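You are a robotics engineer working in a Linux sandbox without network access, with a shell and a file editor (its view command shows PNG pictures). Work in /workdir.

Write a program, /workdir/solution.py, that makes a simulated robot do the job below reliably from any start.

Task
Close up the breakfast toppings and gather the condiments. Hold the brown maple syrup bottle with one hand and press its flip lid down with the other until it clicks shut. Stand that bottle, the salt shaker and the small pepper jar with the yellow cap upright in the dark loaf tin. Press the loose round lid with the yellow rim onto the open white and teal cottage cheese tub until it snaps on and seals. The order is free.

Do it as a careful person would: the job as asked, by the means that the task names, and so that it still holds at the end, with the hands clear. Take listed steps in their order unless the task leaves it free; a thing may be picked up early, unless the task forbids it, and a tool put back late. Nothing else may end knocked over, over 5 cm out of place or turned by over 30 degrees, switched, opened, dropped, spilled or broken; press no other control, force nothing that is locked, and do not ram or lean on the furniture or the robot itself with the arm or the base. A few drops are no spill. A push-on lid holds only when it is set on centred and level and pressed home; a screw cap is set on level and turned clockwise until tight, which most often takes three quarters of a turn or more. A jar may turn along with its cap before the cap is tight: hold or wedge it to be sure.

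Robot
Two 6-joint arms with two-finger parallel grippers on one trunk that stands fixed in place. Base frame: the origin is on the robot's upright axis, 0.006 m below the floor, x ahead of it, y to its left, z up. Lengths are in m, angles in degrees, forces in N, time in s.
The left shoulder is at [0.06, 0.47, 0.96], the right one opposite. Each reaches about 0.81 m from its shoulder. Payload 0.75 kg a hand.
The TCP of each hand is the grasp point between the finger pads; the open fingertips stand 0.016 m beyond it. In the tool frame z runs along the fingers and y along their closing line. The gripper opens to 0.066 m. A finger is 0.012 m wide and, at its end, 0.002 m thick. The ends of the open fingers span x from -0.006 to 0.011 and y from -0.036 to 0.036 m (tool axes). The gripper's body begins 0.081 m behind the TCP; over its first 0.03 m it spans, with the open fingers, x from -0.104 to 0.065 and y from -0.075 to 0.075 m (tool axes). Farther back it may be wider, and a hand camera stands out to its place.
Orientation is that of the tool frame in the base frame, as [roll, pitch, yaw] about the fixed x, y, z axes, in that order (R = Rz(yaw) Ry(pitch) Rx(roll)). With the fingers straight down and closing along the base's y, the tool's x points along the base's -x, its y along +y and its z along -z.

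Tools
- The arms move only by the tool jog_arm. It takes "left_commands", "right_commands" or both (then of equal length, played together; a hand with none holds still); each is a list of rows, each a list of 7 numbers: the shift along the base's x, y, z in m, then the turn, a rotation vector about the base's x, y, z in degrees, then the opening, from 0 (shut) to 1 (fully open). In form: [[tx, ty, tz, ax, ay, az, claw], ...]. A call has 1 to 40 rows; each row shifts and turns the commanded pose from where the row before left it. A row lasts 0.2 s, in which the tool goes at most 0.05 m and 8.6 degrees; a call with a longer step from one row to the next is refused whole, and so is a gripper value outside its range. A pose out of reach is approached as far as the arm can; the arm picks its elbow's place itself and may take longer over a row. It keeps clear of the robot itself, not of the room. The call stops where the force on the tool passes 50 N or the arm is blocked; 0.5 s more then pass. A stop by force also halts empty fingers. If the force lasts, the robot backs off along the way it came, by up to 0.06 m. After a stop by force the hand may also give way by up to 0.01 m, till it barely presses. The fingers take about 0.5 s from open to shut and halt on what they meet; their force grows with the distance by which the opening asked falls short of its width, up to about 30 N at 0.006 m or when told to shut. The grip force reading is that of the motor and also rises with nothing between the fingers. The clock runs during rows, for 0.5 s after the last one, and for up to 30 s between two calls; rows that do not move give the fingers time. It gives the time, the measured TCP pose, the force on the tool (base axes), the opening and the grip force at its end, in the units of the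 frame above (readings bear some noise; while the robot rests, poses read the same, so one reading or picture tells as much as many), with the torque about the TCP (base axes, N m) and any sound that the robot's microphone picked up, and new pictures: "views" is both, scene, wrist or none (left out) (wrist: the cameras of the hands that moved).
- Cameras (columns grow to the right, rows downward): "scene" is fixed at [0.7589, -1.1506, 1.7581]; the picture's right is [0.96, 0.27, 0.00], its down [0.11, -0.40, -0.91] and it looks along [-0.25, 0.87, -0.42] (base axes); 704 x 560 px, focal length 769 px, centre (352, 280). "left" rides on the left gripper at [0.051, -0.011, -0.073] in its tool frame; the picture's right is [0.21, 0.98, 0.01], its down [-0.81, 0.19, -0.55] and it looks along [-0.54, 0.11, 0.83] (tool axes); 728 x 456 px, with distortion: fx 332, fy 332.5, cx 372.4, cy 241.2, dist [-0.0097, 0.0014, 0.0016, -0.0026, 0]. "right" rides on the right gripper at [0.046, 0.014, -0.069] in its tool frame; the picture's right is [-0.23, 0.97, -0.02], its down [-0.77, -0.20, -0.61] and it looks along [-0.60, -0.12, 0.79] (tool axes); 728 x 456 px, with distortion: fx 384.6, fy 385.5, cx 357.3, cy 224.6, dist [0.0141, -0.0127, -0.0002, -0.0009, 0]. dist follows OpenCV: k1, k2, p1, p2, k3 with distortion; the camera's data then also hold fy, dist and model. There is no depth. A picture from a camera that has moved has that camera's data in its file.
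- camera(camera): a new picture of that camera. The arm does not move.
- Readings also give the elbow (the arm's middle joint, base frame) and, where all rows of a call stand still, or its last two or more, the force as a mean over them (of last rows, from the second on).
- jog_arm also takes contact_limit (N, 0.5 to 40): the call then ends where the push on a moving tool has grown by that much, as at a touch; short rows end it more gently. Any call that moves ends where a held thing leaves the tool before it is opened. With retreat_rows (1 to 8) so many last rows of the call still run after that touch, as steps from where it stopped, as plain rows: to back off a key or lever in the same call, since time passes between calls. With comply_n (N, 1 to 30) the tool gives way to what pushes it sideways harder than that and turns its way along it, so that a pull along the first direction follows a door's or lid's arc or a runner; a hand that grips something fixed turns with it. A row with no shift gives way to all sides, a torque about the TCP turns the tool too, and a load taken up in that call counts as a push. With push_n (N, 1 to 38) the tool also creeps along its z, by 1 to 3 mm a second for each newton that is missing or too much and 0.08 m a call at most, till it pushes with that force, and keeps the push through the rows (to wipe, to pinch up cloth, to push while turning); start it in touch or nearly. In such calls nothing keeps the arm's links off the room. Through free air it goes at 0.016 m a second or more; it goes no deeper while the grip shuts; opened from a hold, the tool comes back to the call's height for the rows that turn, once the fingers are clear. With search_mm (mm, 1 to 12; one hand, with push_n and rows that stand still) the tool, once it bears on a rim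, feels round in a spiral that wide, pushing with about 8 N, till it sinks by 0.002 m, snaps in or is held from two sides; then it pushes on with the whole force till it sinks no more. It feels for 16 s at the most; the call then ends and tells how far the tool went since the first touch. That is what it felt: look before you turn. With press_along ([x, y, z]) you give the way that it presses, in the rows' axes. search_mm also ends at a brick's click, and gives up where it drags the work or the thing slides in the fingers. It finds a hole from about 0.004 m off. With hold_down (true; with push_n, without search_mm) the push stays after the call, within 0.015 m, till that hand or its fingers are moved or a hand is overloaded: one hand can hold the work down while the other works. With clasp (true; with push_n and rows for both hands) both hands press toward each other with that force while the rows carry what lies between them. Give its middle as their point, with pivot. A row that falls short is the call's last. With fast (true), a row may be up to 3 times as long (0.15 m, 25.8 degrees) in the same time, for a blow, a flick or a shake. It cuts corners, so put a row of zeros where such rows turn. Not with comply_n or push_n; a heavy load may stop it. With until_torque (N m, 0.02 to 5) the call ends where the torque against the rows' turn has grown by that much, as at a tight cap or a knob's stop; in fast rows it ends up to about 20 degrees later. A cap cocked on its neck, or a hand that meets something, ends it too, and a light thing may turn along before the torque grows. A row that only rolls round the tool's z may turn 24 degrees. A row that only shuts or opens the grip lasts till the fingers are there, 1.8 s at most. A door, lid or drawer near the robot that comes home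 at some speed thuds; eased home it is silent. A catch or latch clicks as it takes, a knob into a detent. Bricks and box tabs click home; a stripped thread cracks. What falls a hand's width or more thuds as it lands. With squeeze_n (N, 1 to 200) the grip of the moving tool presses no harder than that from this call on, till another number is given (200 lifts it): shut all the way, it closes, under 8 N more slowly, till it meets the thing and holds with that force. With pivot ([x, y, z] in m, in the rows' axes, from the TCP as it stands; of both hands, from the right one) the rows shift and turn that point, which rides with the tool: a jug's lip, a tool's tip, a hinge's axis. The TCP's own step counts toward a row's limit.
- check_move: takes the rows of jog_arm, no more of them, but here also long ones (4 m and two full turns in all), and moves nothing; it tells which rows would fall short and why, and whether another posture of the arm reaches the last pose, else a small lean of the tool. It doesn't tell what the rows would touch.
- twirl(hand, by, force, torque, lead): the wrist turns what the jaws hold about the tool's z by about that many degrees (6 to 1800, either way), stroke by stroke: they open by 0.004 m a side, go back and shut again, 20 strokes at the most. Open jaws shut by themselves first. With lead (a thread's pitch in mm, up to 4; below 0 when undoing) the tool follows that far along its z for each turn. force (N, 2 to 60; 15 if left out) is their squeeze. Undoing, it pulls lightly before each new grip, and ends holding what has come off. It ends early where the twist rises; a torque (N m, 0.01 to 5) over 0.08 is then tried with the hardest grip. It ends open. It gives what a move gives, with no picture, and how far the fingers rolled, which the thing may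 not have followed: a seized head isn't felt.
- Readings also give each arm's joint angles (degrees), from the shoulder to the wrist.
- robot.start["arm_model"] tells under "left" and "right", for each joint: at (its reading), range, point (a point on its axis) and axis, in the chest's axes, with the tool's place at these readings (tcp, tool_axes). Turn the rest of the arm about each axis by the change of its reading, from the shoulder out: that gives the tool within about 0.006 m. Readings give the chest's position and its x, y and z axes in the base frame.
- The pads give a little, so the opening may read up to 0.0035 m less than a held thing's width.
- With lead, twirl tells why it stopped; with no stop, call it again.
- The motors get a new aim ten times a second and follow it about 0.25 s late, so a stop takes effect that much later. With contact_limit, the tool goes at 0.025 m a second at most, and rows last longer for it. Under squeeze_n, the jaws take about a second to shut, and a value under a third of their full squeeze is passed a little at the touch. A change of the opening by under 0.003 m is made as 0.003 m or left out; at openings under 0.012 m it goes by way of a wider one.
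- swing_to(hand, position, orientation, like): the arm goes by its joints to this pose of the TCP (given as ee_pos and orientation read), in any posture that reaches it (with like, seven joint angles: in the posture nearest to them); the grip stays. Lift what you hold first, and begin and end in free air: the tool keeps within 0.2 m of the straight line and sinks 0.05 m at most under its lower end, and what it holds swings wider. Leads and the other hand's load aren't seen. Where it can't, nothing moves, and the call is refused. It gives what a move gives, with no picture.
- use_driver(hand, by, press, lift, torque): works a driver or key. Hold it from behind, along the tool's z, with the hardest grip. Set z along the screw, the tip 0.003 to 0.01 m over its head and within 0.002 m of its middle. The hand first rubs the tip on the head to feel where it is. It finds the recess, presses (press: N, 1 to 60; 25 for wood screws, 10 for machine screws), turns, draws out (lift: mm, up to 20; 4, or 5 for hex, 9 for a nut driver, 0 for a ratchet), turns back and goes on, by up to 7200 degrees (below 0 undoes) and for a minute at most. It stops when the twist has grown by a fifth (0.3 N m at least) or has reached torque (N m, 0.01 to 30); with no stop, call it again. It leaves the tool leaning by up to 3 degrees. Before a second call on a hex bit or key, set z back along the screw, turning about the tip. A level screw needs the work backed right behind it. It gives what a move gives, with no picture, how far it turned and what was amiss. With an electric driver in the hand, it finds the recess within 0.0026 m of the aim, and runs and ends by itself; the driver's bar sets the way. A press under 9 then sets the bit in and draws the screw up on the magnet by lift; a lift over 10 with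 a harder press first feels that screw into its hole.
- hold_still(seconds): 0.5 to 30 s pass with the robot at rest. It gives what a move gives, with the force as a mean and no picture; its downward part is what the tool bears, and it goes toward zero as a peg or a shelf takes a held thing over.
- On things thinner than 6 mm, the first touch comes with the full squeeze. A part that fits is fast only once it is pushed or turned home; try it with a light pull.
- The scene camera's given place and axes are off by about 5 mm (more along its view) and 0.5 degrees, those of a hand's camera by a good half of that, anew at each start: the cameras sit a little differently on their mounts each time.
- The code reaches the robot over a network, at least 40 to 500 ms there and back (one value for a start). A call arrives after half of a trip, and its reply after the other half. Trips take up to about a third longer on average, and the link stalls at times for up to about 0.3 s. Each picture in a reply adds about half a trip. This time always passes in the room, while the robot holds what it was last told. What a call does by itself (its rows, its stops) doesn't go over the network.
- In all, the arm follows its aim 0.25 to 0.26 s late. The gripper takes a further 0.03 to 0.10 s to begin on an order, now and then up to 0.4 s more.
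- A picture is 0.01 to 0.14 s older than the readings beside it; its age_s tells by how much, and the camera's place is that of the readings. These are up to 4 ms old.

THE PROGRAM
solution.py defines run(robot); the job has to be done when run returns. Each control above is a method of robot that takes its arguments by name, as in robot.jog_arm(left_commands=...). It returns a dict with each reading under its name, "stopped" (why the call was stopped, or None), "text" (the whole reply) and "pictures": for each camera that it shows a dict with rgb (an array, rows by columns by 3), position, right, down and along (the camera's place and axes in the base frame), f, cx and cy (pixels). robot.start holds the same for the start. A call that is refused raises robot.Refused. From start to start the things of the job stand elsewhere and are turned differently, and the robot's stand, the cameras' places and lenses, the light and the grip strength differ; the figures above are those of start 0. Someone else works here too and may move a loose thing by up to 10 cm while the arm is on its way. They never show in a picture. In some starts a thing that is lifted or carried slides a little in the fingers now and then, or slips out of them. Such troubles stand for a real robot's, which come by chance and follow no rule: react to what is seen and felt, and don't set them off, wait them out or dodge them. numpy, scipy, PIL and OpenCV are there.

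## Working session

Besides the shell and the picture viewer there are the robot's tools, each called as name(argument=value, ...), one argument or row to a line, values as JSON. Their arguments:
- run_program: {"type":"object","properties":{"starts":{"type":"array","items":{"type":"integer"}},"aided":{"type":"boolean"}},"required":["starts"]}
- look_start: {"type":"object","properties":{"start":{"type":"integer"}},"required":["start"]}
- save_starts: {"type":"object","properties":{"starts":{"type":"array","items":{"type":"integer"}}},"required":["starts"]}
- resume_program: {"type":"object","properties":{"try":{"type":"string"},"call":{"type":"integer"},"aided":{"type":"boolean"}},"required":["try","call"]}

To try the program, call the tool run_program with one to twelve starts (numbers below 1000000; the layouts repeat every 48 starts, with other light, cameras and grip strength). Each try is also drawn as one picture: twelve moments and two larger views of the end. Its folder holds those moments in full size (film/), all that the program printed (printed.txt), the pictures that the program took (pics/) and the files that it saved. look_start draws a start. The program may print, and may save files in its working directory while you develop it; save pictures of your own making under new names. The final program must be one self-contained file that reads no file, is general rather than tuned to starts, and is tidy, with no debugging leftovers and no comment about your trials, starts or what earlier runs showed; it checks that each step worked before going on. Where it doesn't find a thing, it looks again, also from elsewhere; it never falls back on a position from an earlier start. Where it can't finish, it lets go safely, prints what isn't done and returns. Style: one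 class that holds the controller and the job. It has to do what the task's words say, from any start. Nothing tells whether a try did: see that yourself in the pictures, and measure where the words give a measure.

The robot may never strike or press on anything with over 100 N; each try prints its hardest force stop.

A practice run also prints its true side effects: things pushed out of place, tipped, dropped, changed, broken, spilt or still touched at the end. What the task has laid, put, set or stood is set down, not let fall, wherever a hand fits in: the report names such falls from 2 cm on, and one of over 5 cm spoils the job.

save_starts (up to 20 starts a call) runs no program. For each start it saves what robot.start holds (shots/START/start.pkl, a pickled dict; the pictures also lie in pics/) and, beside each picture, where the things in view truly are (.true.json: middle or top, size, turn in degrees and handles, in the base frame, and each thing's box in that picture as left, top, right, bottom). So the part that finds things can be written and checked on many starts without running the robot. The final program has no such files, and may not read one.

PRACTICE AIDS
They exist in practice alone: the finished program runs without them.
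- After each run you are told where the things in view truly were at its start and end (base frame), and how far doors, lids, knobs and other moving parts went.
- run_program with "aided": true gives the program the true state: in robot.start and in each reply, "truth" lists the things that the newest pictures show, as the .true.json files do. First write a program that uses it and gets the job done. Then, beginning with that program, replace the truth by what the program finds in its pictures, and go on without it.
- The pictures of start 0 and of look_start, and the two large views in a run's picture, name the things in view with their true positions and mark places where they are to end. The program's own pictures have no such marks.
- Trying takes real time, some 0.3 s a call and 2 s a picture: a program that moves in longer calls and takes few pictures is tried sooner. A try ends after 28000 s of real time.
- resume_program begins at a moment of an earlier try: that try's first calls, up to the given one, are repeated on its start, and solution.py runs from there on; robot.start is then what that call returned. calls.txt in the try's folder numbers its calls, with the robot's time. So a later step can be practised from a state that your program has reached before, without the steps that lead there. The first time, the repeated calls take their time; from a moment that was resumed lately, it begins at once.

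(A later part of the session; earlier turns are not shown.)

```bash
cd /workdir/dev && cat parts/50_plan.py parts/15_body.py
```

```text
#CONSTANTS

# The top of the trunk's platform, its front and its half width.
PLATFORM_TOP, PLATFORM_FRONT, PLATFORM_SIDE = 0.833, 0.18, 0.6

# The tilts at which things that have fallen come to rest: lying, or leaning on something.
FALLEN = {"salt": (93, 60, 30), "jar": (90, 60, 30), "bottle": (90, 65, 45, 25)}
#FUNCTIONS

def outside(*distances):
    """The distance to a box, given the distances beyond its faces along each axis."""
    distances = np.array(distances)
    return np.sqrt((np.maximum(distances, 0)**2).sum(0)) + np.minimum(distances.max(0), 0)


def distance_to(thing, points):
    x, y, z = np.moveaxis((points - thing.position) @ thing.axes / thing.size, -1, 0)
    length, width, height = SIZES[thing.name]
    if thing.name == "tin":
        wall = outside(np.abs(x) - length + 0.03, np.abs(y) - width + 0.03) - 0.03
        inner = np.interp(z, (0.005, height), (0.024, 0.009))
        return thing.size[0] * outside(np.maximum(wall, -inner - wall), z - height)
    if thing.name == "bottle":
        length, width = (np.interp(z, (0.108, 0.157), (half, 0.02)) for half in (length, width))
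    return thing.size[0] * outside(np.hypot(np.maximum(np.abs(x) - length + width, 0), y) - width,
                                   np.abs(z - height / 2) - height / 2)


def distance_to_flap(bottle, points):
    centre, axes = flap_pose(bottle, bottle.flap)
    x, y, z = np.moveaxis((points - centre) @ axes, -1, 0)
    return outside(np.hypot(x, y) - 0.022, np.abs(z) - 0.005)


def distance_to_platform(points):
    x, y, z = np.moveaxis(points, -1, 0)
    return outside(x - PLATFORM_FRONT, np.abs(y) - PLATFORM_SIDE, z - PLATFORM_TOP)


def skin(thing):
    """Points spread over a thing."""
    return thing.position + mesh(thing)[0][:, ::5].reshape(-1, 3) * thing.size @ thing.axes.T


def carried(thing, pose):
    """A thing that is given in the tool frame, in the base frame."""
    return changed(thing, position=pose[0] + pose[1] @ thing.position, axes=pose[1] @ thing.axes)


def in_tool(thing, pose):
    return changed(thing, position=(thing.position - pose[0]) @ pose[1], axes=pose[1].T @ thing.axes)


def nearer_hand(point):
    return "left" if point[1] > 0 else "right"


def strain(path):
    """A cost for postures near the joints' limits or with a straight elbow or wrist."""
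    low = np.r_[JOINT_LOW[:2], 35 * DEG, JOINT_LOW[3], 22 * DEG, JOINT_LOW[5]]
    return 2 * np.exp(-np.minimum(path - low, JOINT_HIGH - path) / DEG / [5, 5, 6, 5, 7, 5]).sum(-1)


def squeeze(gap, scale=0.008):
    """A cost for passing close to something."""
    return 4 * np.exp(np.minimum(-gap / scale, 20))

#INIT
        self.load = dict.fromkeys(HANDS)
        self.clutter_gaps = {}
        self.doubts = set()
#BODY

    # ---------------------------------------------------------------- planning moves

    def map_obstacles(self):
        """Keep the distances to what stands on the counter besides the things of the job."""
        grid = level_grid(MAP_LOW, MAP_HIGH, CELL, self.counter)
        foreign = self.over_counter(grid, 0.015)
        for thing in self.things.values():
            foreign &= ~ndimage.binary_fill_holes(distance_to(thing, grid) < 0.035)
        for low, high in ((0.02, 0.04), (0.05, 0.07), (0.08, CLUTTER_HEIGHT)):
            taken = ndimage.binary_opening(foreign & (self.clutter > low), np.ones((5, 5)))
            self.clutter_gaps[high] = np.float32(CELL * ndimage.distance_transform_edt(~taken) - 0.015)

    @contextmanager
    def supposing(self, name, thing):
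        """Plan as if a thing stood elsewhere, or were gone."""
        known = self.things
        self.things = {key: value for key, value in {**known, name: thing}.items() if value}
        try:
            yield
        finally:
            self.things = known

    def platform_gaps(self, hand, path, points):
        """Distances of an arm's points to the platform: the true ones, or those by which the robot guards itself."""
        gaps = distance_to_platform(points)
        for index in np.flatnonzero(gaps[:, :2 * len(FINGER)].min(1) < 0.05):
            q = path[index]
            position, axes = forward(self.shoulder[hand], q)
            read, read_axes = forward(SHOULDER[hand], q - self.joint_errors(hand, q))
            guarded = distance_to_platform(read + (points[index] - position) @ axes @ read_axes.T) - 0.003
            gaps[index, :HAND_BALLS] = np.minimum(gaps[index], guarded)[:HAND_BALLS]
        return gaps

    def crowding(self, hand, path, opening, load=None, touch=(), other=None, scale=0.008):
        """For each posture, a cost for how near the arm and its load come to anything.

        The fingers may meet what `touch` names. `other` holds the balls of the other arm.
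        """
        balls = np.array([self.arm_balls(hand, q, width)[:-4] for q, width in zip(path, np.broadcast_to(opening, len(path)))])
        if load:
            points = np.array([skin(carried(load, forward(self.shoulder[hand], q))) for q in path])
            balls = np.concatenate([balls, np.pad(points, ((0, 0), (0, 0), (0, 1)))], 1)
        points, radii = balls[..., :3], balls[..., 3]
        x, y, z = np.moveaxis(points, -1, 0)
        gaps = {name: distance_to(thing, points) for name, thing in self.things.items()}
        if "bottle" in self.things and self.things["bottle"].flap > 30 * DEG:
            gaps["flap"] = distance_to_flap(self.things["bottle"], points)
        gaps["counter"] = outside(self.edge - points @ self.inward, z - self.counter)
        gaps["platform"] = self.platform_gaps(hand, path, points)
        gaps["head"] = np.hypot(x + 0.19, y) - 0.1
        if other is not None:
            gaps["arm"] = (cdist(other[:, :3], points.reshape(-1, 3)) - other[:, 3:]).min(0).reshape(x.shape)
        for name in set(touch) & set(gaps):
            gaps[name][:, :2 * len(FINGER)] = 1
        clutter = np.min([outside(on_map(layer, points), z - self.counter - height)
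                          for height, layer in self.clutter_gaps.items()], 0)
        return (squeeze((np.min(list(gaps.values()), 0) - radii).min(1), scale)
                + np.clip(2 - (clutter - radii).min(1) / 0.01, 0, 4))

    def trace(self, hand, poses):
        """The postures for a row of tool poses, or None unless the arm passes smoothly through them."""
        path = []
        for position, axes in poses:
            q = inverse(self.shoulder[hand], position, axes)
            if q is None or q[4] < 15 * DEG or (path and np.abs(q - path[-1]).max() > 50 * DEG):
                return None
            path.append(q)

    def balls(self, hand):
        return self.arm_balls(hand, self.posture(hand), self.reading[hand + "_width"])

    def way_cost(self, hand, path):
        """The cost of a free move: its length, its nearness to things, a load that tilts or leaves the counter."""
        load, path = self.load[hand], np.array(path)
        cost = self.crowding(hand, path, max(self.opening[hand], self.reading[hand + "_width"]), load,
                             other=self.balls(OTHER[hand]), scale=0.012)
        cost = cost + 10 * np.maximum(cost - 3, 0) + 0.2 * strain(path)
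        if load:
            positions, frames = map(np.array, zip(*(forward(self.shoulder[hand], q) for q in path)))
            cost += np.interp(positions @ self.inward - self.edge, (-0.03, 0.05), (0.4, 0))
            if load.name != "lid":
                cost += (np.linalg.norm(frames @ self.pose(hand)[1][2] - UP, axis=1) / 0.45)**4
        return (cost + 0.05).sum()

    def kept_upright(self, hand, path):
        """A path with the wrist turned, as far as it can be, so that the load does not tilt."""
        upright, poses = self.pose(hand)[1][2], [forward(self.shoulder[hand], q) for q in path]
        for part in (1, 0.7, 0.4):
            level = [rotation(part * righting(axes @ upright)) @ axes for _, axes in poses]
            traced = self.trace(hand, [(position + HAND * (new - old)[:, 2], new)
                                       for (position, old), new in zip(poses, level)])
            if traced is not None and np.abs(traced - path)[[0, -1]].max() < 20 * DEG:
                return list(traced)
        return path

    def go(self, hand, goal):
        """Move freely to a posture: up and in as far as needed, across, and down again."""
        self.recover_aim(hand)
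        start, step = self.posture(hand), 0.025 if self.load[hand] else 0.04
        ends = []
        for q in (start, goal):
            position = forward(self.shoulder[hand], q)[0]
            paths = (self.straight_path(hand, q, position + rise * UP - back * heading(q[0]), step=0.025)
                     for rise, back in product((0, 0.05, 0.1, 0.16, 0.24), (0, 0.07, 0.15)) if rise or back)
            ends.append([(self.way_cost(hand, path), path) for path in ([q], *paths) if path])
        best, route = np.inf, None
        for (leave, out), (arrive, back) in sorted(product(*ends), key=lambda pair: pair[0][0] + pair[1][0]):
            if leave + arrive < best:
                across = self.joint_path(hand, out[-1], back[-1], step)
                if self.load[hand] and self.load[hand].name != "lid":
                    across = self.kept_upright(hand, across)
                if leave + arrive + 0.05 * len(across) < best:
                    cost = leave + arrive + self.way_cost(hand, across)
                    if cost < best:
                        best, route = cost, out + across + back[::-1] + [goal]
        require(best < 80, "no free way for the arm")
        self.move(hand, route, rest=1)

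    def harmless(self, hand, stop):
        """Whether a move may go on after a stop. With a stretched elbow, friction alone reads as a great force."""
        return ("left the tool" in stop and not self.load[hand]
                or "passed its limit" in stop and self.posture(hand)[2] < STRETCHED
                or "was blocked" in stop and np.linalg.norm(self.reading[hand + "_contact_force"]) < 12)

    def move(self, hand, path, **options):
        """Follow a path to its end, or to within a few millimetres of it where the arm can go no further."""
        require(path, "a move is out of reach")
        for _ in range(3):
            if self.follow({hand: path}, **options):
                return
            stop, gaps = self.reading["stopped"] or "", np.abs(np.array(path) - self.posture(hand)).max(1)
            if not stop and np.linalg.norm(forward(self.shoulder[hand], path[-1])[0] - self.pose(hand)[0]) < 0.009:
                return
            require(self.harmless(hand, stop), f"a move fell short: {stop or 'out of reach'}")
            if gaps[-1] < 2 * DEG:
                return
            path = path[gaps.argmin():]
        raise RuntimeError("a move keeps being stopped")

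    def line(self, hand, position, axes=None, step=0.015, tolerance=None):
        """Move the tool in a straight line."""
        path = self.straight_path(hand, self.posture(hand), position, axes, step)
        self.move(hand, path, rest=2 if tolerance else 0)
        if tolerance:
            self.settle(hand, path[-1], tolerance)

    def rise(self, hand, height, tolerance=None):
        """Raise the tool, drawing it in where it cannot go straight up."""
        q, position = self.posture(hand), self.pose(hand)[0]
        goals = [position + height * UP - back * heading(q[0]) for back in (0, 0.015, 0.03, 0.06)]
        goal = next((goal for goal in goals if self.straight_path(hand, q, goal)), goals[-1])
        self.line(hand, goal, tolerance=tolerance)

    def park(self, hand):
        home = inverse(SHOULDER[hand], SHOULDER[hand][0] + [0.22, 0, 0.27], tool_axes(0, 10 * DEG))
        if np.abs(self.posture(hand) - home).max() > 5 * DEG:
            self.go(hand, home)

    # ---------------------------------------------------------------- looking again

    def viewpoints(self, hand, target, distance, count):
        """Postures from which a hand's camera sees a point from different sides, with their costs."""
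        options, radial = [], bearing(target - SHOULDER[hand][0])
        sight = unit([0, 0, 0.03] - self.mount[hand])
        for turn, lean, roll, far in self.random.uniform((-1.3, 0, -2.8, 0), (1.3, 1.2, 2.8, 1), (400, 4)):
            axes = tool_axes(radial + turn, lean, roll)
            path = self.trace(hand, [(target - axes @ (self.mount[hand] + (distance + 0.4 * far**3) * sight), axes)])
            if path is not None:
                slant = np.arccos(-(axes @ sight)[2])
                options.append((6 * far**3 + (abs(slant - 0.55) / 0.35)**3, path[0], axes @ sight))
        if not options:
            return []
        costs, postures, sights = map(np.array, zip(*options))
        costs += strain(postures) + self.crowding(hand, postures, OPENING, scale=0.03)**3
        chosen, q = [], self.posture(hand)
        for _ in range(count):
            best = (costs + 0.3 * np.abs(postures - q).max(1)).argmin()
            q = postures[best]
            chosen.append((costs[best], q))
            costs += 3 * np.maximum(1 - np.linalg.norm(sights - sights[best], axis=1) / 0.8, 0)
        return [option for option in chosen if option[0] < 15]

    def look_at(self, target, distance=0.25, count=2, hand=None):
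        """Picture a point from several sides."""
        hand = hand or nearer_hand(target)
        views = []
        self.park(OTHER[hand])
        self.opening[hand] = OPENING
        for _, q in self.viewpoints(hand, target, distance, count):
            self.go(hand, q)
            views += self.take_pictures([hand], scene=not views)
        return views

    def search_near(self, thing, views, radius):
        """Search for a thing round the place where it is thought to be."""
        grid = level_grid(MAP_LOW, MAP_HIGH, CELL, middle(thing)[2])
        solid = self.over_counter(grid) | (np.abs(grid[..., :2]) < (PLATFORM_FRONT, PLATFORM_SIDE)).all(2)
        return self.search(thing, views, solid & (np.linalg.norm(grid - middle(thing), axis=2) < radius))

    def notice(self, views):
        """Follow things that the pictures show to have moved. Tells whether there are any."""
        riders = [thing for thing in self.things.values() if self.in_tin(thing)]
        for thing in [thing for thing in self.things.values() if not self.in_tin(thing)]:
            here = self.fit_resting(thing, views)
            if here.sight > 0.5 and here.fit < 0.6 * thing.usual:
                found = self.search_near(thing, self.unhidden(views, thing), 0.12)
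                before = self.judge(found, [view for view in self.views[:3] if view.camera == "scene"])
                shift, least = found.position - thing.position, max(here.fit + 0.15, before.fit + 0.12)
                if found.fit > max(0.7 * thing.usual, least) and np.linalg.norm(shift) > 0.008:
                    for other in [found, *(moved(rider, shift) for rider in riders if thing.name == "tin")]:
                        self.things[other.name] = other
                        self.doubts.add(other.name)
                    return True
        return False

    def convincing(self, thing):
        """Whether a fit is good enough to go by. In the dark tin things show less well, the glass shaker least."""
        return thing.fit > thing.usual * (0.75 if not self.in_tin(thing) else 0.48 if thing.name == "salt" else 0.6)

    def locate(self, name, hand=None):
        """Find a thing anew from near by. If it is not there, look farther round and for it lying."""
        self.doubts.discard(name)
        thing, views = self.things[name], []
        guesses = [thing]
        for radius, distance, count in ((0.03, 0.24, 2), (0.15, 0.3, 3), (0.33, 0.38, 3)):
            views += self.look_at(middle(thing), distance, count, hand)
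            found = max((self.search_near(guess, views, radius) for guess in guesses), key=fit_of)
            if self.convincing(found):
                if name in FALLEN and tilt(found) > 0.2:
                    found = self.refine(found, views, [0.002] * 3, [0.05] * 3, np.geomspace(0.003, 0.001, 12))
                self.things[name] = self.find_flap(found, views) if found.flap else found
                self.notice(views)
                return
            foot = np.r_[middle(thing)[:2], self.support(name, middle(thing))]
            guesses = [changed(thing, position=foot + thing.size[0] * SIZES[name][1] * np.sin(angle * DEG) * UP
                               - SIZES[name][2] / 2 * np.sin(angle * DEG) * heading(np.pi / 2), axes=rotation([-angle * DEG, 0, 0]))
                       for angle in (0, *FALLEN.get(name, ()))]
            if name == "lid":
                guesses = [changed(guesses[0], upturned=upturned) for upturned in (False, True)]
        raise RuntimeError(f"the {name} is not to be seen")
#CONSTANTS

# The hand as balls (x, y, z, radius) in the tool frame. A finger is given by cross-sections: z, its
# span in x and its span in y from the pad outwards.
FINGER = np.array([
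    (x, (inner + outer) / 2, z, (outer - inner) / 2 + 0.0008)
    for z, low, high, inner, outer in (
        (0.014, -0.004, 0.008, 0.0, 0.003), (0.008, -0.007, 0.010, 0.001, 0.006),
        (0.0, -0.011, 0.012, 0.002, 0.009), (-0.012, -0.017, 0.015, 0.003, 0.014),
        (-0.027, -0.025, 0.019, 0.004, 0.021), (-0.045, -0.034, 0.023, 0.004, 0.027),
        (-0.064, -0.030, 0.018, 0.003, 0.024))
    for x in np.linspace(low + (outer - inner) / 2, high - (outer - inner) / 2, 3)])
PALM = np.array(
    [(x, y, -0.086, 0.017) for x in (-0.021, 0.008) for y in np.linspace(-0.064, 0.064, 6)]
    + [(x, y, z, 0.018) for x, z in ((-0.092, -0.111), (-0.066, -0.121)) for y in (-0.012, 0.012)]
    + [(-0.006, 0.0, z, 0.037) for z in (-0.122, -0.16, -0.2)])
HAND_BALLS = 2 * len(FINGER) + 1 + len(PALM)
#INIT
        self.mount = {}
        for hand in HANDS:
            position, axes = forward(SHOULDER[hand], self.joints(hand))
            self.mount[hand] = (robot.start["pictures"][hand]["position"] - position) @ axes
#BODY

    def hand_balls(self, hand, opening):
        """Both fingers, the camera and the palm, in the tool frame."""
        finger = FINGER + [0, opening / 2, 0, 0]
        camera = [*(self.mount[hand] + [0.005, 0, -0.008]), 0.015]
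        return np.vstack([finger, finger * [1, -1, 1, 1], camera, PALM])

    def arm_balls(self, hand, q, opening):
        """The hand, the forearm, the upper arm and the arm's foot, in the base frame."""
        shoulder = self.shoulder[hand]
        position, axes = forward(shoulder, q)
        balls, bend = self.hand_balls(hand, opening), elbow(shoulder, q)
        balls[:, :3] = position + balls[:, :3] @ axes.T
        parts = np.arange(1, 7)[:, None] / 6
        forearm = balls[-1] + parts * ([*bend, 0.045] - balls[-1])
        upper = forearm[-1] + parts * ([*shoulder[0], 0.06] - forearm[-1])
        return np.vstack([balls, forearm, upper, [*(shoulder[0] - 0.09 * UP), 0.085]])
```

```bash
cd /workdir/dev && cat parts/40_things.py parts/70_flap.py
```

```text
#CONSTANTS

# Colours as ranges of log brightness, log red/green and log green/blue, relative to the counter.
COLOURS = {None: ((0, 0, 0), (0, 0, 0)), "white": ((0.0, -0.18, -0.16), (2, 0.06, 0.02)),
           "pale": ((-0.45, -0.15, -0.15), (0.35, 0.08, 0.05)), "grey": ((-2, -0.15, -0.15), (0.05, 0.1, 0.1)),
           "dark": ((-1.1, -0.08, -0.16), (-0.27, 0.08, 0.03)),
           "yellow": ((-0.5, -0.02, 0.25), (2, 0.25, 3)), "orange": ((-0.6, 0.2, 0.35), (2, 0.6, 3)),
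           "brown": ((-1.0, 0.08, 0.03), (0, 0.5, 1))}

# Shapes as rings from the foot up: height, half length and half width in mm, squareness, whether the
# ring shows as an edge, and the colour from there to the next ring.
SHAPES = {
    "tin": ((2, 117, 52, 20, True, "dark"), (70, 130, 66, 20, False, None), (74, 134.7, 70, 16, True, None),
            (75.5, 126, 61.5, 24, True, "dark")),
    "bottle": ((2, 37, 23.5, 2.6, True, None), (45, 37.5, 23.5, 2.6, False, "brown"),
               (108, 38.8, 24.2, 2.6, False, "brown"), (157, 18.5, 18.5, 2, False, None),
               (164, 20, 20, 2, True, "orange"), (178, 20, 20, 2, True, "orange")),
    "tub": ((1, 38.5, 38.5, 2, True, None), (15, 40, 40, 2, False, "white"), (118, 48.3, 48.3, 2, True, "white")),
    "lid": ((1, 52.2, 52.2, 2, True, "yellow"), (9, 52, 52, 2, True, "yellow"), (8.2, 41.5, 41.5, 2, True, None),
            (8.2, 36.5, 36.5, 2, True, "white")),
    "upturned lid": ((1, 52, 52, 2, True, "yellow"), (10, 52.2, 52.2, 2, True, None), (9.9, 50, 50, 2, False, None),
                     (2, 48, 48, 2, False, "yellow")),
    "jar": ((4, 22, 22, 2, True, None), (78, 22.8, 22.8, 2, False, None), (92, 21, 21, 2, True, "yellow"),
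            (110.5, 20.3, 20.3, 2, True, "yellow")),
    "salt": ((3, 18, 18, 2, True, "pale"), (57, 17.5, 17.5, 2, True, "grey"), (74, 17.5, 17.5, 2, True, "grey"),
             (85, 17.8, 17.8, 2, True, None), (92, 9, 9, 2, False, None)),
    "flap": ((-4, 20, 20, 2, True, "orange"), (4, 20, 20, 2, True, "orange"))}
SHAPES["shut bottle"] = (*SHAPES["bottle"][:-1], (186.5, 20, 20, 2, True, "orange"))

# Half length, half width and height of the things, which grow with the workplace: these are their
# sizes on a counter of the height FULL_SCALE.
SIZES = {"tin": (0.1347, 0.07, 0.0755), "bottle": (0.0388, 0.0248, 0.1793), "tub": (0.0483, 0.0483, 0.1178),
         "lid": (0.0528, 0.0528, 0.0103), "jar": (0.0232, 0.0232, 0.1115), "salt": (0.0227, 0.0227, 0.0948)}
FULL_SCALE, TIN_FLOOR = 0.928, 0.005
HINGE = np.array([0, 0.0199, 0.1803])
#FUNCTIONS

def mesh(thing):
    shut = thing.name == "bottle" and thing.flap < 10 * DEG
    return shape_mesh("shut " * int(shut) + "upturned " * thing.upturned + thing.name)


@cache
def shape_mesh(name):
    """Rings of points over a shape, with its normals and its directions round and up."""
    rings, circle = SHAPES[name], heading(np.arange(0.5, 40) * np.pi / 20)
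    rings = ((rings[0][0], 1, 1, 2, False, rings[0][5]), *rings, (rings[-1][0], 1, 1, 2, False, None))
    loops = [(circle / np.linalg.norm(circle, power, axis=1)[:, None] * [x, y, 0] + z * UP) / 1000
             for z, x, y, power, _, _ in rings]
    rows = []
    for low, high, below, above in zip(loops, loops[1:], rings, rings[1:]):
        count = round(np.linalg.norm(high - low, axis=1).mean() / (0.004 + rings[1][1] / 12000))
        parts = [((step + 0.5) / count, False, below[5]) for step in range(count)]
        for part, crease, colour in parts + [(0, True, None)] * below[4] + [(1, True, None)] * above[4]:
            points = low + part * (high - low)
            around = unit(np.roll(points, -1, 0) - np.roll(points, 1, 0))
            rows.append((points, np.cross(around, high - low), around, unit(high - low), crease, COLOURS[colour]))
    return [np.array(column) for column in zip(*rows)]


def outline(thing, eye):
    """What an eye sees of a thing, in the thing's own frame: edges with their directions, and spots
    with their colours."""
    points, normals, around, upward, crease, colour = mesh(thing)
    facing = (((eye - thing.position) @ thing.axes / thing.size - points) * normals).sum(2)
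    onward = np.roll(facing, -1, 1)
    rim, front = (facing * onward < 0) & ~crease[:, None], (facing > 0) & crease[:, None]
    part = (facing[rim] / (facing[rim] - onward[rim]))[:, None]
    sides = points[rim] + part * (np.roll(points, -1, 1)[rim] - points[rim])
    creases, once = np.unique(points[front].round(5), axis=0, return_index=True)
    rows, columns = np.nonzero((facing > 0) & colour.any((1, 2))[:, None])
    chosen = np.linspace(0, len(rows) - 1, min(len(rows), 47)).astype(int)
    return (np.vstack([sides, creases]), np.vstack([upward[rim], around[front][once]]),
            points[rows[chosen], columns[chosen]], colour[rows[chosen]])


def edge_layers(image):
    """Cosine and sine of twice the edges' direction, scaled by how much an edge stands out."""
    x, y = cv2.Scharr(image, -1, 1, 0, scale=1 / 32), cv2.Scharr(image, -1, 0, 1, scale=1 / 32)
    xx, yy, xy = (cv2.transform(both, np.ones((1, 3))) for both in (x * x, y * y, x * y))
    strength = 0.5 * (xx + yy) + blur(xx + yy, 2.5) + 0.03**2
    return blur(cv2.merge([(yy - xx) / strength, -2 * xy / strength]), 0.8)


def flap_pose(bottle, angle):
    """The middle and the axes of the bottle's flip lid when it stands open by an angle."""
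    axes = bottle.axes @ rotation([-angle, 0, 0])
    return bottle.position + bottle.size[2] * (bottle.axes @ HINGE + axes @ [0, -0.0207, 0.0025]), axes


def changed(record, **changes):
    return SimpleNamespace(**{**vars(record), **changes})


def fit_of(thing):
    return thing.fit


def middle(thing):
    return thing.position + mesh(thing)[0][-1, 0, 2] / 2 * thing.size[2] * thing.axes[:, 2]


def tub_top(tub):
    return tub.position + tub.size[2] * SIZES["tub"][2] * UP


def tilt(thing):
    return np.arccos(np.clip(thing.axes[2, 2], -1, 1))


def moved(thing, shift=0.0, turn=np.eye(3), pivot=None):
    """A thing shifted, and turned about a pivot or its middle."""
    pivot = middle(thing) if pivot is None else pivot
    return changed(thing, position=pivot + turn @ (thing.position - pivot) + shift, axes=turn @ thing.axes)

#INIT
        self.things = {}
        self.random = np.random.default_rng(0)
#BODY

    # ---------------------------------------------------------------- finding things

    def rate(self, thing, views, grain, positions, frames):
        """How well poses near a thing's own fit the pictures, seen `grain` metres to a pixel.

        Gives for each pose the summed fit and how many views' worth of the thing was in sight.
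        """
        fit, sight = np.zeros((2, len(positions)))
        for view in views:
            limit = np.array(view.rgb.shape[1::-1])
            distance = np.linalg.norm(middle(thing) - view.position)
            corners = project(view, thing.position + mesh(thing)[0][::3, ::10] * thing.size @ thing.axes.T)
            if (sample(view.free, corners / 4) > distance).mean() < 0.2:
                continue
            edges, directions, spots, colours = outline(thing, view.position)
            pixels = project(view, positions[:, None] + np.vstack([edges, spots]) @ frames.swapaxes(-1, -2))
            ends = project(view, thing.position + np.array([edges, edges + 0.001 * directions]) * thing.size @ thing.axes.T)
            slants = heading(2 * bearing(ends[1] - ends[0]))[:, :2]
            shrink = max(1.0, grain * view.lens[0, 0] / distance)
            low = np.clip(pixels.min(0).min(0) - 6 * shrink, 0, limit - 40).astype(int)
            high = np.clip(pixels.max(0).max(0) + 6 * shrink, low + 40, limit).astype(int)
            size = np.ceil((high - low) / shrink).astype(int)
            image = cv2.resize(view.rgb[low[1]:high[1], low[0]:high[0]], size, interpolation=cv2.INTER_AREA)
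            image = np.log((blur(image / self.grey[view.camera], 0.6) + 0.15) / 1.15)
            seen, count = sample(view.free, pixels / 4) > distance, len(edges)
            pixels = (pixels - low + 0.5) * size / (high - low) - 0.5
            along = (sample(edge_layers(image), pixels[:, :count]) * slants).sum(2)
            fit += (along * seen[:, :count]).mean(1)
            sight += seen[:, :count].mean(1)
            if len(spots):
                red, green, blue = cv2.split(sample(image, pixels[:, count:]))
                tint = np.array([(red + green + blue) / 3, red - green, green - blue])
                inside = np.minimum(tint - colours.T[:, :1], colours.T[:, 1:] - tint).min(0)
                fit += 0.15 * (np.clip(inside / 0.04, -1, 1) * seen[:, count:]).mean(1)
        return fit, sight

    def refine(self, thing, views, shift, turn, grains, stretch=0.0, pivot=None):
        """Improve a thing's pose and size by trying random changes of about the given sizes."""
        spread = np.r_[shift, turn, stretch, stretch]
        for grain in grains:
            centre = middle(thing) if pivot is None else pivot
            changes = self.random.normal(size=(60, 8)) * spread
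            changes = np.vstack([changes, -changes])
            turns = Rotation.from_rotvec(changes[:, 3:6]).as_matrix()
            fit, _ = self.rate(thing, views, grain, centre + turns @ (thing.position - centre) + changes[:, :3],
                               turns @ thing.axes * thing.size * np.exp(changes[:, None, [6, 6, 7]]))
            best = changes[np.argsort(-fit)[:14]]
            step, spread = best.mean(0), 0.3 * spread + 0.7 * np.sqrt((best**2).mean(0))
            size = np.clip(thing.size * np.exp(step[[6, 6, 7]]), *np.array([0.88, 1.12]) * self.counter / FULL_SCALE)
            thing = changed(moved(thing, step[:3], rotation(step[3:6]), centre), size=size)
        return self.judge(thing, views)

    def judge(self, thing, views):
        fit, sight = self.rate(thing, views, 0.0015, thing.position[None], thing.axes * thing.size)
        return changed(thing, fit=fit[0] / (sight[0] + 0.2 * max(len(views), 1)**0.5), sight=sight[0])

    def unhidden(self, views, thing):
        """The views with those parts struck out in which other things stand before a thing."""
        def cover(view, other, rows=slice(None)):
            pixels = project(view, other.position + mesh(other)[0][rows] * other.size @ other.axes.T)
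            hull = cv2.convexHull(np.int32(pixels.reshape(-1, 2) / 4))
            return cv2.fillConvexPoly(np.zeros(view.free.shape, np.uint8), hull, 1) > 0

        views = [changed(view, free=view.free.copy()) for view in views]
        for view, other in product(views, self.things.values()):
            above = other.position[2] - thing.position[2]
            its, own = (np.linalg.norm((one.position - view.position)[:2]) for one in (other, thing))
            if other.name == "tin" and thing.name in GRIPS and self.in_tin(thing):
                rim = mesh(other)[0][:, 0, 2] > SIZES["tin"][2] - 0.001
                view.free[cover(view, other) & ~cover(view, other, rim)] = 0
            elif above > 0.08 or above > -0.08 and its < own and other.name not in (thing.name, "tin", "lid"):
                view.free[cover(view, other)] = 0
        return views

    def over_counter(self, points, margin=0.0):
        return points @ self.inward > self.edge + margin

    def support(self, name, points):
        """The height at which a thing would rest at some points."""
        height = np.where(self.over_counter(points), self.counter, PLATFORM_TOP)
        if name == "tin":
            return height
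        tin = self.things["tin"]
        inside = (np.abs((points - tin.position) @ tin.axes) < tin.size * SIZES["tin"])[..., :2].all(-1)
        if name == "lid":
            top = tub_top(self.things["tub"])
            height = np.where(np.linalg.norm((points - top)[..., :2], axis=-1) < 0.035, top[2] - 0.004, height)
        return np.where(inside, self.counter + TIN_FLOOR, height)

    def search(self, thing, views, allowed, stretch=0.0):
        """The place among the allowed cells of the map where a thing fits best, resting as it does now."""
        length, width, height = SIZES[thing.name]
        grain = 0.002 + 0.045 * length
        yaws = np.linspace(0, np.pi, max(1, round(2 * (length - width) / grain - 2)), endpoint=False)
        if np.sin(tilt(thing)) > 0.2:
            grain = 0.0045
            yaws = np.arange(0, 2 * np.pi, 6 * grain / max(height, 2 * length))
        spots = level_grid(MAP_LOW, MAP_HIGH, 1.7 * grain, middle(thing)[2] - self.support(thing.name, middle(thing)))
        spots = spots[on_map(allowed, spots)]
        spots[:, 2] += self.support(thing.name, spots)
        tiles = spots[:, :2] // (0.04 + 14 * grain)
        found = [self.judge(thing, views)]
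        for tile in np.unique(tiles, axis=0):
            own, guesses = spots[(tiles == tile).all(1)], []
            clear = self.unhidden(views, moved(thing, own.mean(0) - middle(thing)))
            for yaw in yaws:
                guess = moved(thing, own.mean(0) - middle(thing), rot_z(yaw))
                positions = guess.position + own - own.mean(0)
                fit, sight = self.rate(guess, clear, grain, positions, guess.axes * thing.size)
                fit /= sight + 1
                guesses.append(changed(guess, position=positions[fit.argmax()], fit=fit.max()))
            found.append(max(guesses, key=fit_of))
        found.sort(key=fit_of, reverse=True)
        return max((self.fit_resting(guess, views, stretch, True) for guess in found[:8]
                    if guess.fit >= 0.6 * found[0].fit - 0.1), key=fit_of)

    def fit_resting(self, thing, views, stretch=0.0, turn=False):
        """Fit a thing where it rests: its place and, if asked, its size and how it is turned."""
        length, width, _ = SIZES[thing.name]
        turn = (turn and (length != width or np.sin(tilt(thing)) > 0.2)) * min(0.007 / length, 0.18)
        thing = self.refine(thing, self.unhidden(views, thing), (0.004, 0.004, 0), (0, 0, turn),
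                            np.geomspace(0.002 + 0.03 * length, 0.001, 9), stretch)
        rivals = [other for name, other in self.things.items() if name != thing.name and {name, thing.name} <= {*GRIPS}]
        mistaken = any(np.linalg.norm(other.position - thing.position) < 0.025 for other in rivals)
        return changed(thing, fit=0.0) if mistaken else thing

    def find_flap(self, bottle, views):
        """The bottle turned so that its hinge is where the open flip lid shows, with that lid's angle."""
        def flap(turn, angle, grain):
            guess = changed(bottle, axes=bottle.axes @ rot_z(turn * DEG), flap=angle * DEG)
            position, axes = flap_pose(guess, guess.flap)
            lid = changed(bottle, name="flap", position=position, axes=axes)
            fit, sight = self.rate(lid, views, grain, position[None], axes * lid.size)
            return fit[0] / (sight[0] + 0.3), turn, angle, guess

        _, turn, angle, _ = max(flap(turn, angle, 0.004) for turn in (0, 180) for angle in range(6, 151, 12))
        for step in (6, 3, 1.5):
            _, turn, angle, best = max(flap(turn + a * step, angle + b * step, 0.0005 * step)
                                         for a, b in product((-1, 0, 1), repeat=2))
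        if angle < 12:
            return changed(bottle, flap=max(angle, 1) * DEG)
        return best

    def find_things(self):
        """Search the map's taken cells within the arms' reach for all things of the job."""
        grid = level_grid(MAP_LOW, MAP_HIGH, CELL, self.counter)
        reach = np.min([np.linalg.norm((grid - SHOULDER[hand][0])[..., :2], axis=2) for hand in HANDS], 0)
        depth = CELL * ndimage.distance_transform_edt(ndimage.maximum_filter(self.clutter, 9))
        allowed = (reach < 0.78) & self.over_counter(grid, 0.015) & (depth < 0.15)
        self.things = {}
        for name, (_, width, _) in SIZES.items():
            guess = SimpleNamespace(name=name, position=self.counter * UP + (self.edge + 0.01) * self.inward, axes=np.eye(3),
                                    size=np.full(3, self.counter / FULL_SCALE), flap=2.0 * (name == "bottle"), upturned=False)
            thing = self.search(guess, self.views, allowed & (depth > max(0.8 * width - 0.02, 0)),
                                0.04 if name == "salt" else 0.01)
            self.things[name] = changed(thing, usual=thing.fit)
            allowed &= np.linalg.norm(grid - thing.position, axis=2) > width + 0.01
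        self.things["bottle"] = self.find_flap(self.things["bottle"], self.views)
#CONSTANTS

# The way of the fingertips that swings the flip lid over, behind and above its hinge, and the distances
# from the hinge at which they then press.
SWEEP = ((0.058, 0.045), (0.058, -0.004), (0.036, 0.002), (0.018, 0.018), (0.0, 0.028), (-0.016, 0.026),
         (-0.026, 0.02), (-0.032, 0.016))
LEVERS = (0.029, 0.035, 0.04)
#FUNCTIONS

def by_hinge(bottle, behind, above):
    return bottle.position + bottle.axes @ (HINGE * bottle.size[2] + [0, behind * bottle.size[2], above])


def sweep_poses(bottle, stance):
    axes = bottle.axes @ stance
    return [(by_hinge(bottle, *point) - FINGERTIP * axes[:, 2], axes) for point in SWEEP]


def pressing_pose(bottle, stance, lever):
    """The tool's pose with the lowest corner of its fingertips just over the flip lid."""
    axes = bottle.axes @ stance
    return by_hinge(bottle, -lever, 0.012) - axes @ [0.009 if axes[2, 0] < 0 else -0.005, 0, FINGERTIP], axes

#BODY

    # ---------------------------------------------------------------- the bottle's flip lid

    def plan_shutting(self, bottle):
        """The cheapest grip on the bottle's body with a stance in which the other hand shuts its lid."""
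        height, _, leans, sides = GRIPS["bottle"][0]
        holds = self.grips(bottle, set(product(HANDS, [height], leans, (0, 180), sides)))
        holds = sorted(holds.values(), key=lambda grip: grip.cost)
        hands, best = {OTHER[grip.hand] for grip in holds}, (np.inf, None, None)
        for hand, turn, lean, roll in product(sorted(hands), range(-45, 46, 15), (35, 45, 55, 65), (0, 180)):
            stance = tool_axes((turn - 90) * DEG, lean * DEG, roll * DEG)
            ramp = np.arctan2(-stance[1, 2], -stance[2, 2]) - roll / 15 * DEG
            path = self.trace(hand, sweep_poses(bottle, stance)) if ramp > bottle.flap - 112 * DEG else None
            if path is None:
                continue
            for hold in holds:
                cost = hold.cost + strain(path).max() + (turn / 45)**2 + (lean / 50)**4
                if hold.hand != hand and cost < best[0]:
                    other = self.arm_balls(hold.hand, hold.path[1], hold.width)
                    with self.supposing("bottle", bottle):
                        cost += self.crowding(hand, path, 0, touch=["bottle", "flap"], other=other).max()
                    best = min(best, (cost, hold, stance), key=first)
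        return best

    def push(self, hand, force, towards=None, rest=3):
        """Bear down with the fingertips, at rest or on a level way."""
        path = [] if towards is None else self.straight_path(
            hand, self.posture(hand), np.r_[towards[:2], self.pose(hand)[0][2]], step=0.008)
        self.crept.add(hand)
        self.follow({hand: path or []}, rest, push_n=force, press_along=[0, 0, -1])

    def press(self, hand, sound):
        """Press down ever harder until a sound is heard, and tell whether it was.

        The arm relaxes before it rises, so that the fingertips drag nothing along.
        """
        for force in (12, 22, 30, 35):
            self.push(hand, force, rest=18)
            if sound in self.heard:
                break
        self.push(hand, 12, rest=12)
        self.push(hand, 1, rest=18)
        self.rise(hand, 0.04, tolerance=0.008)
        return sound in self.heard

    def shut_bottle(self):
        """Hold the bottle where both hands reach it, swing its lid over and press it until it clicks."""
        bottle = self.things["bottle"]
        cost, hold, stance = self.plan_shutting(bottle)
        if cost > 4:
            goals, least = [], cost - 2
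            for own, stand in self.free_stands(bottle, np.arange(-40, 221, 20) * DEG):
                if own < least:
                    goals.append((own + self.plan_shutting(stand)[0], stand))
                    least = min(least, goals[-1][0])
            if least < cost - 2:
                self.carry("bottle", [(2 * own, stand) for own, stand in goals if own < min(least + 2, cost - 2)])
                return
        require(hold, "the bottle cannot be reached with both hands")
        self.grasp(hold)
        hand, bottle = OTHER[hold.hand], self.things["bottle"]
        self.opening[hand] = 0
        self.go(hand, self.trace(hand, sweep_poses(bottle, stance))[0])
        for position, axes in sweep_poses(bottle, stance)[1:-1]:
            self.line(hand, position, axes, step=0.006)
        for lever in LEVERS:
            self.line(hand, *pressing_pose(bottle, stance, lever), step=0.006, tolerance=0.003)
            if self.press(hand, "click"):
                self.things["bottle"] = changed(bottle, flap=0)
                break
        self.park(hand)
        self.release(hold.hand, stand_off(bottle, hold))
        require(self.things["bottle"].flap == 0, "the flip lid did not click")
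```

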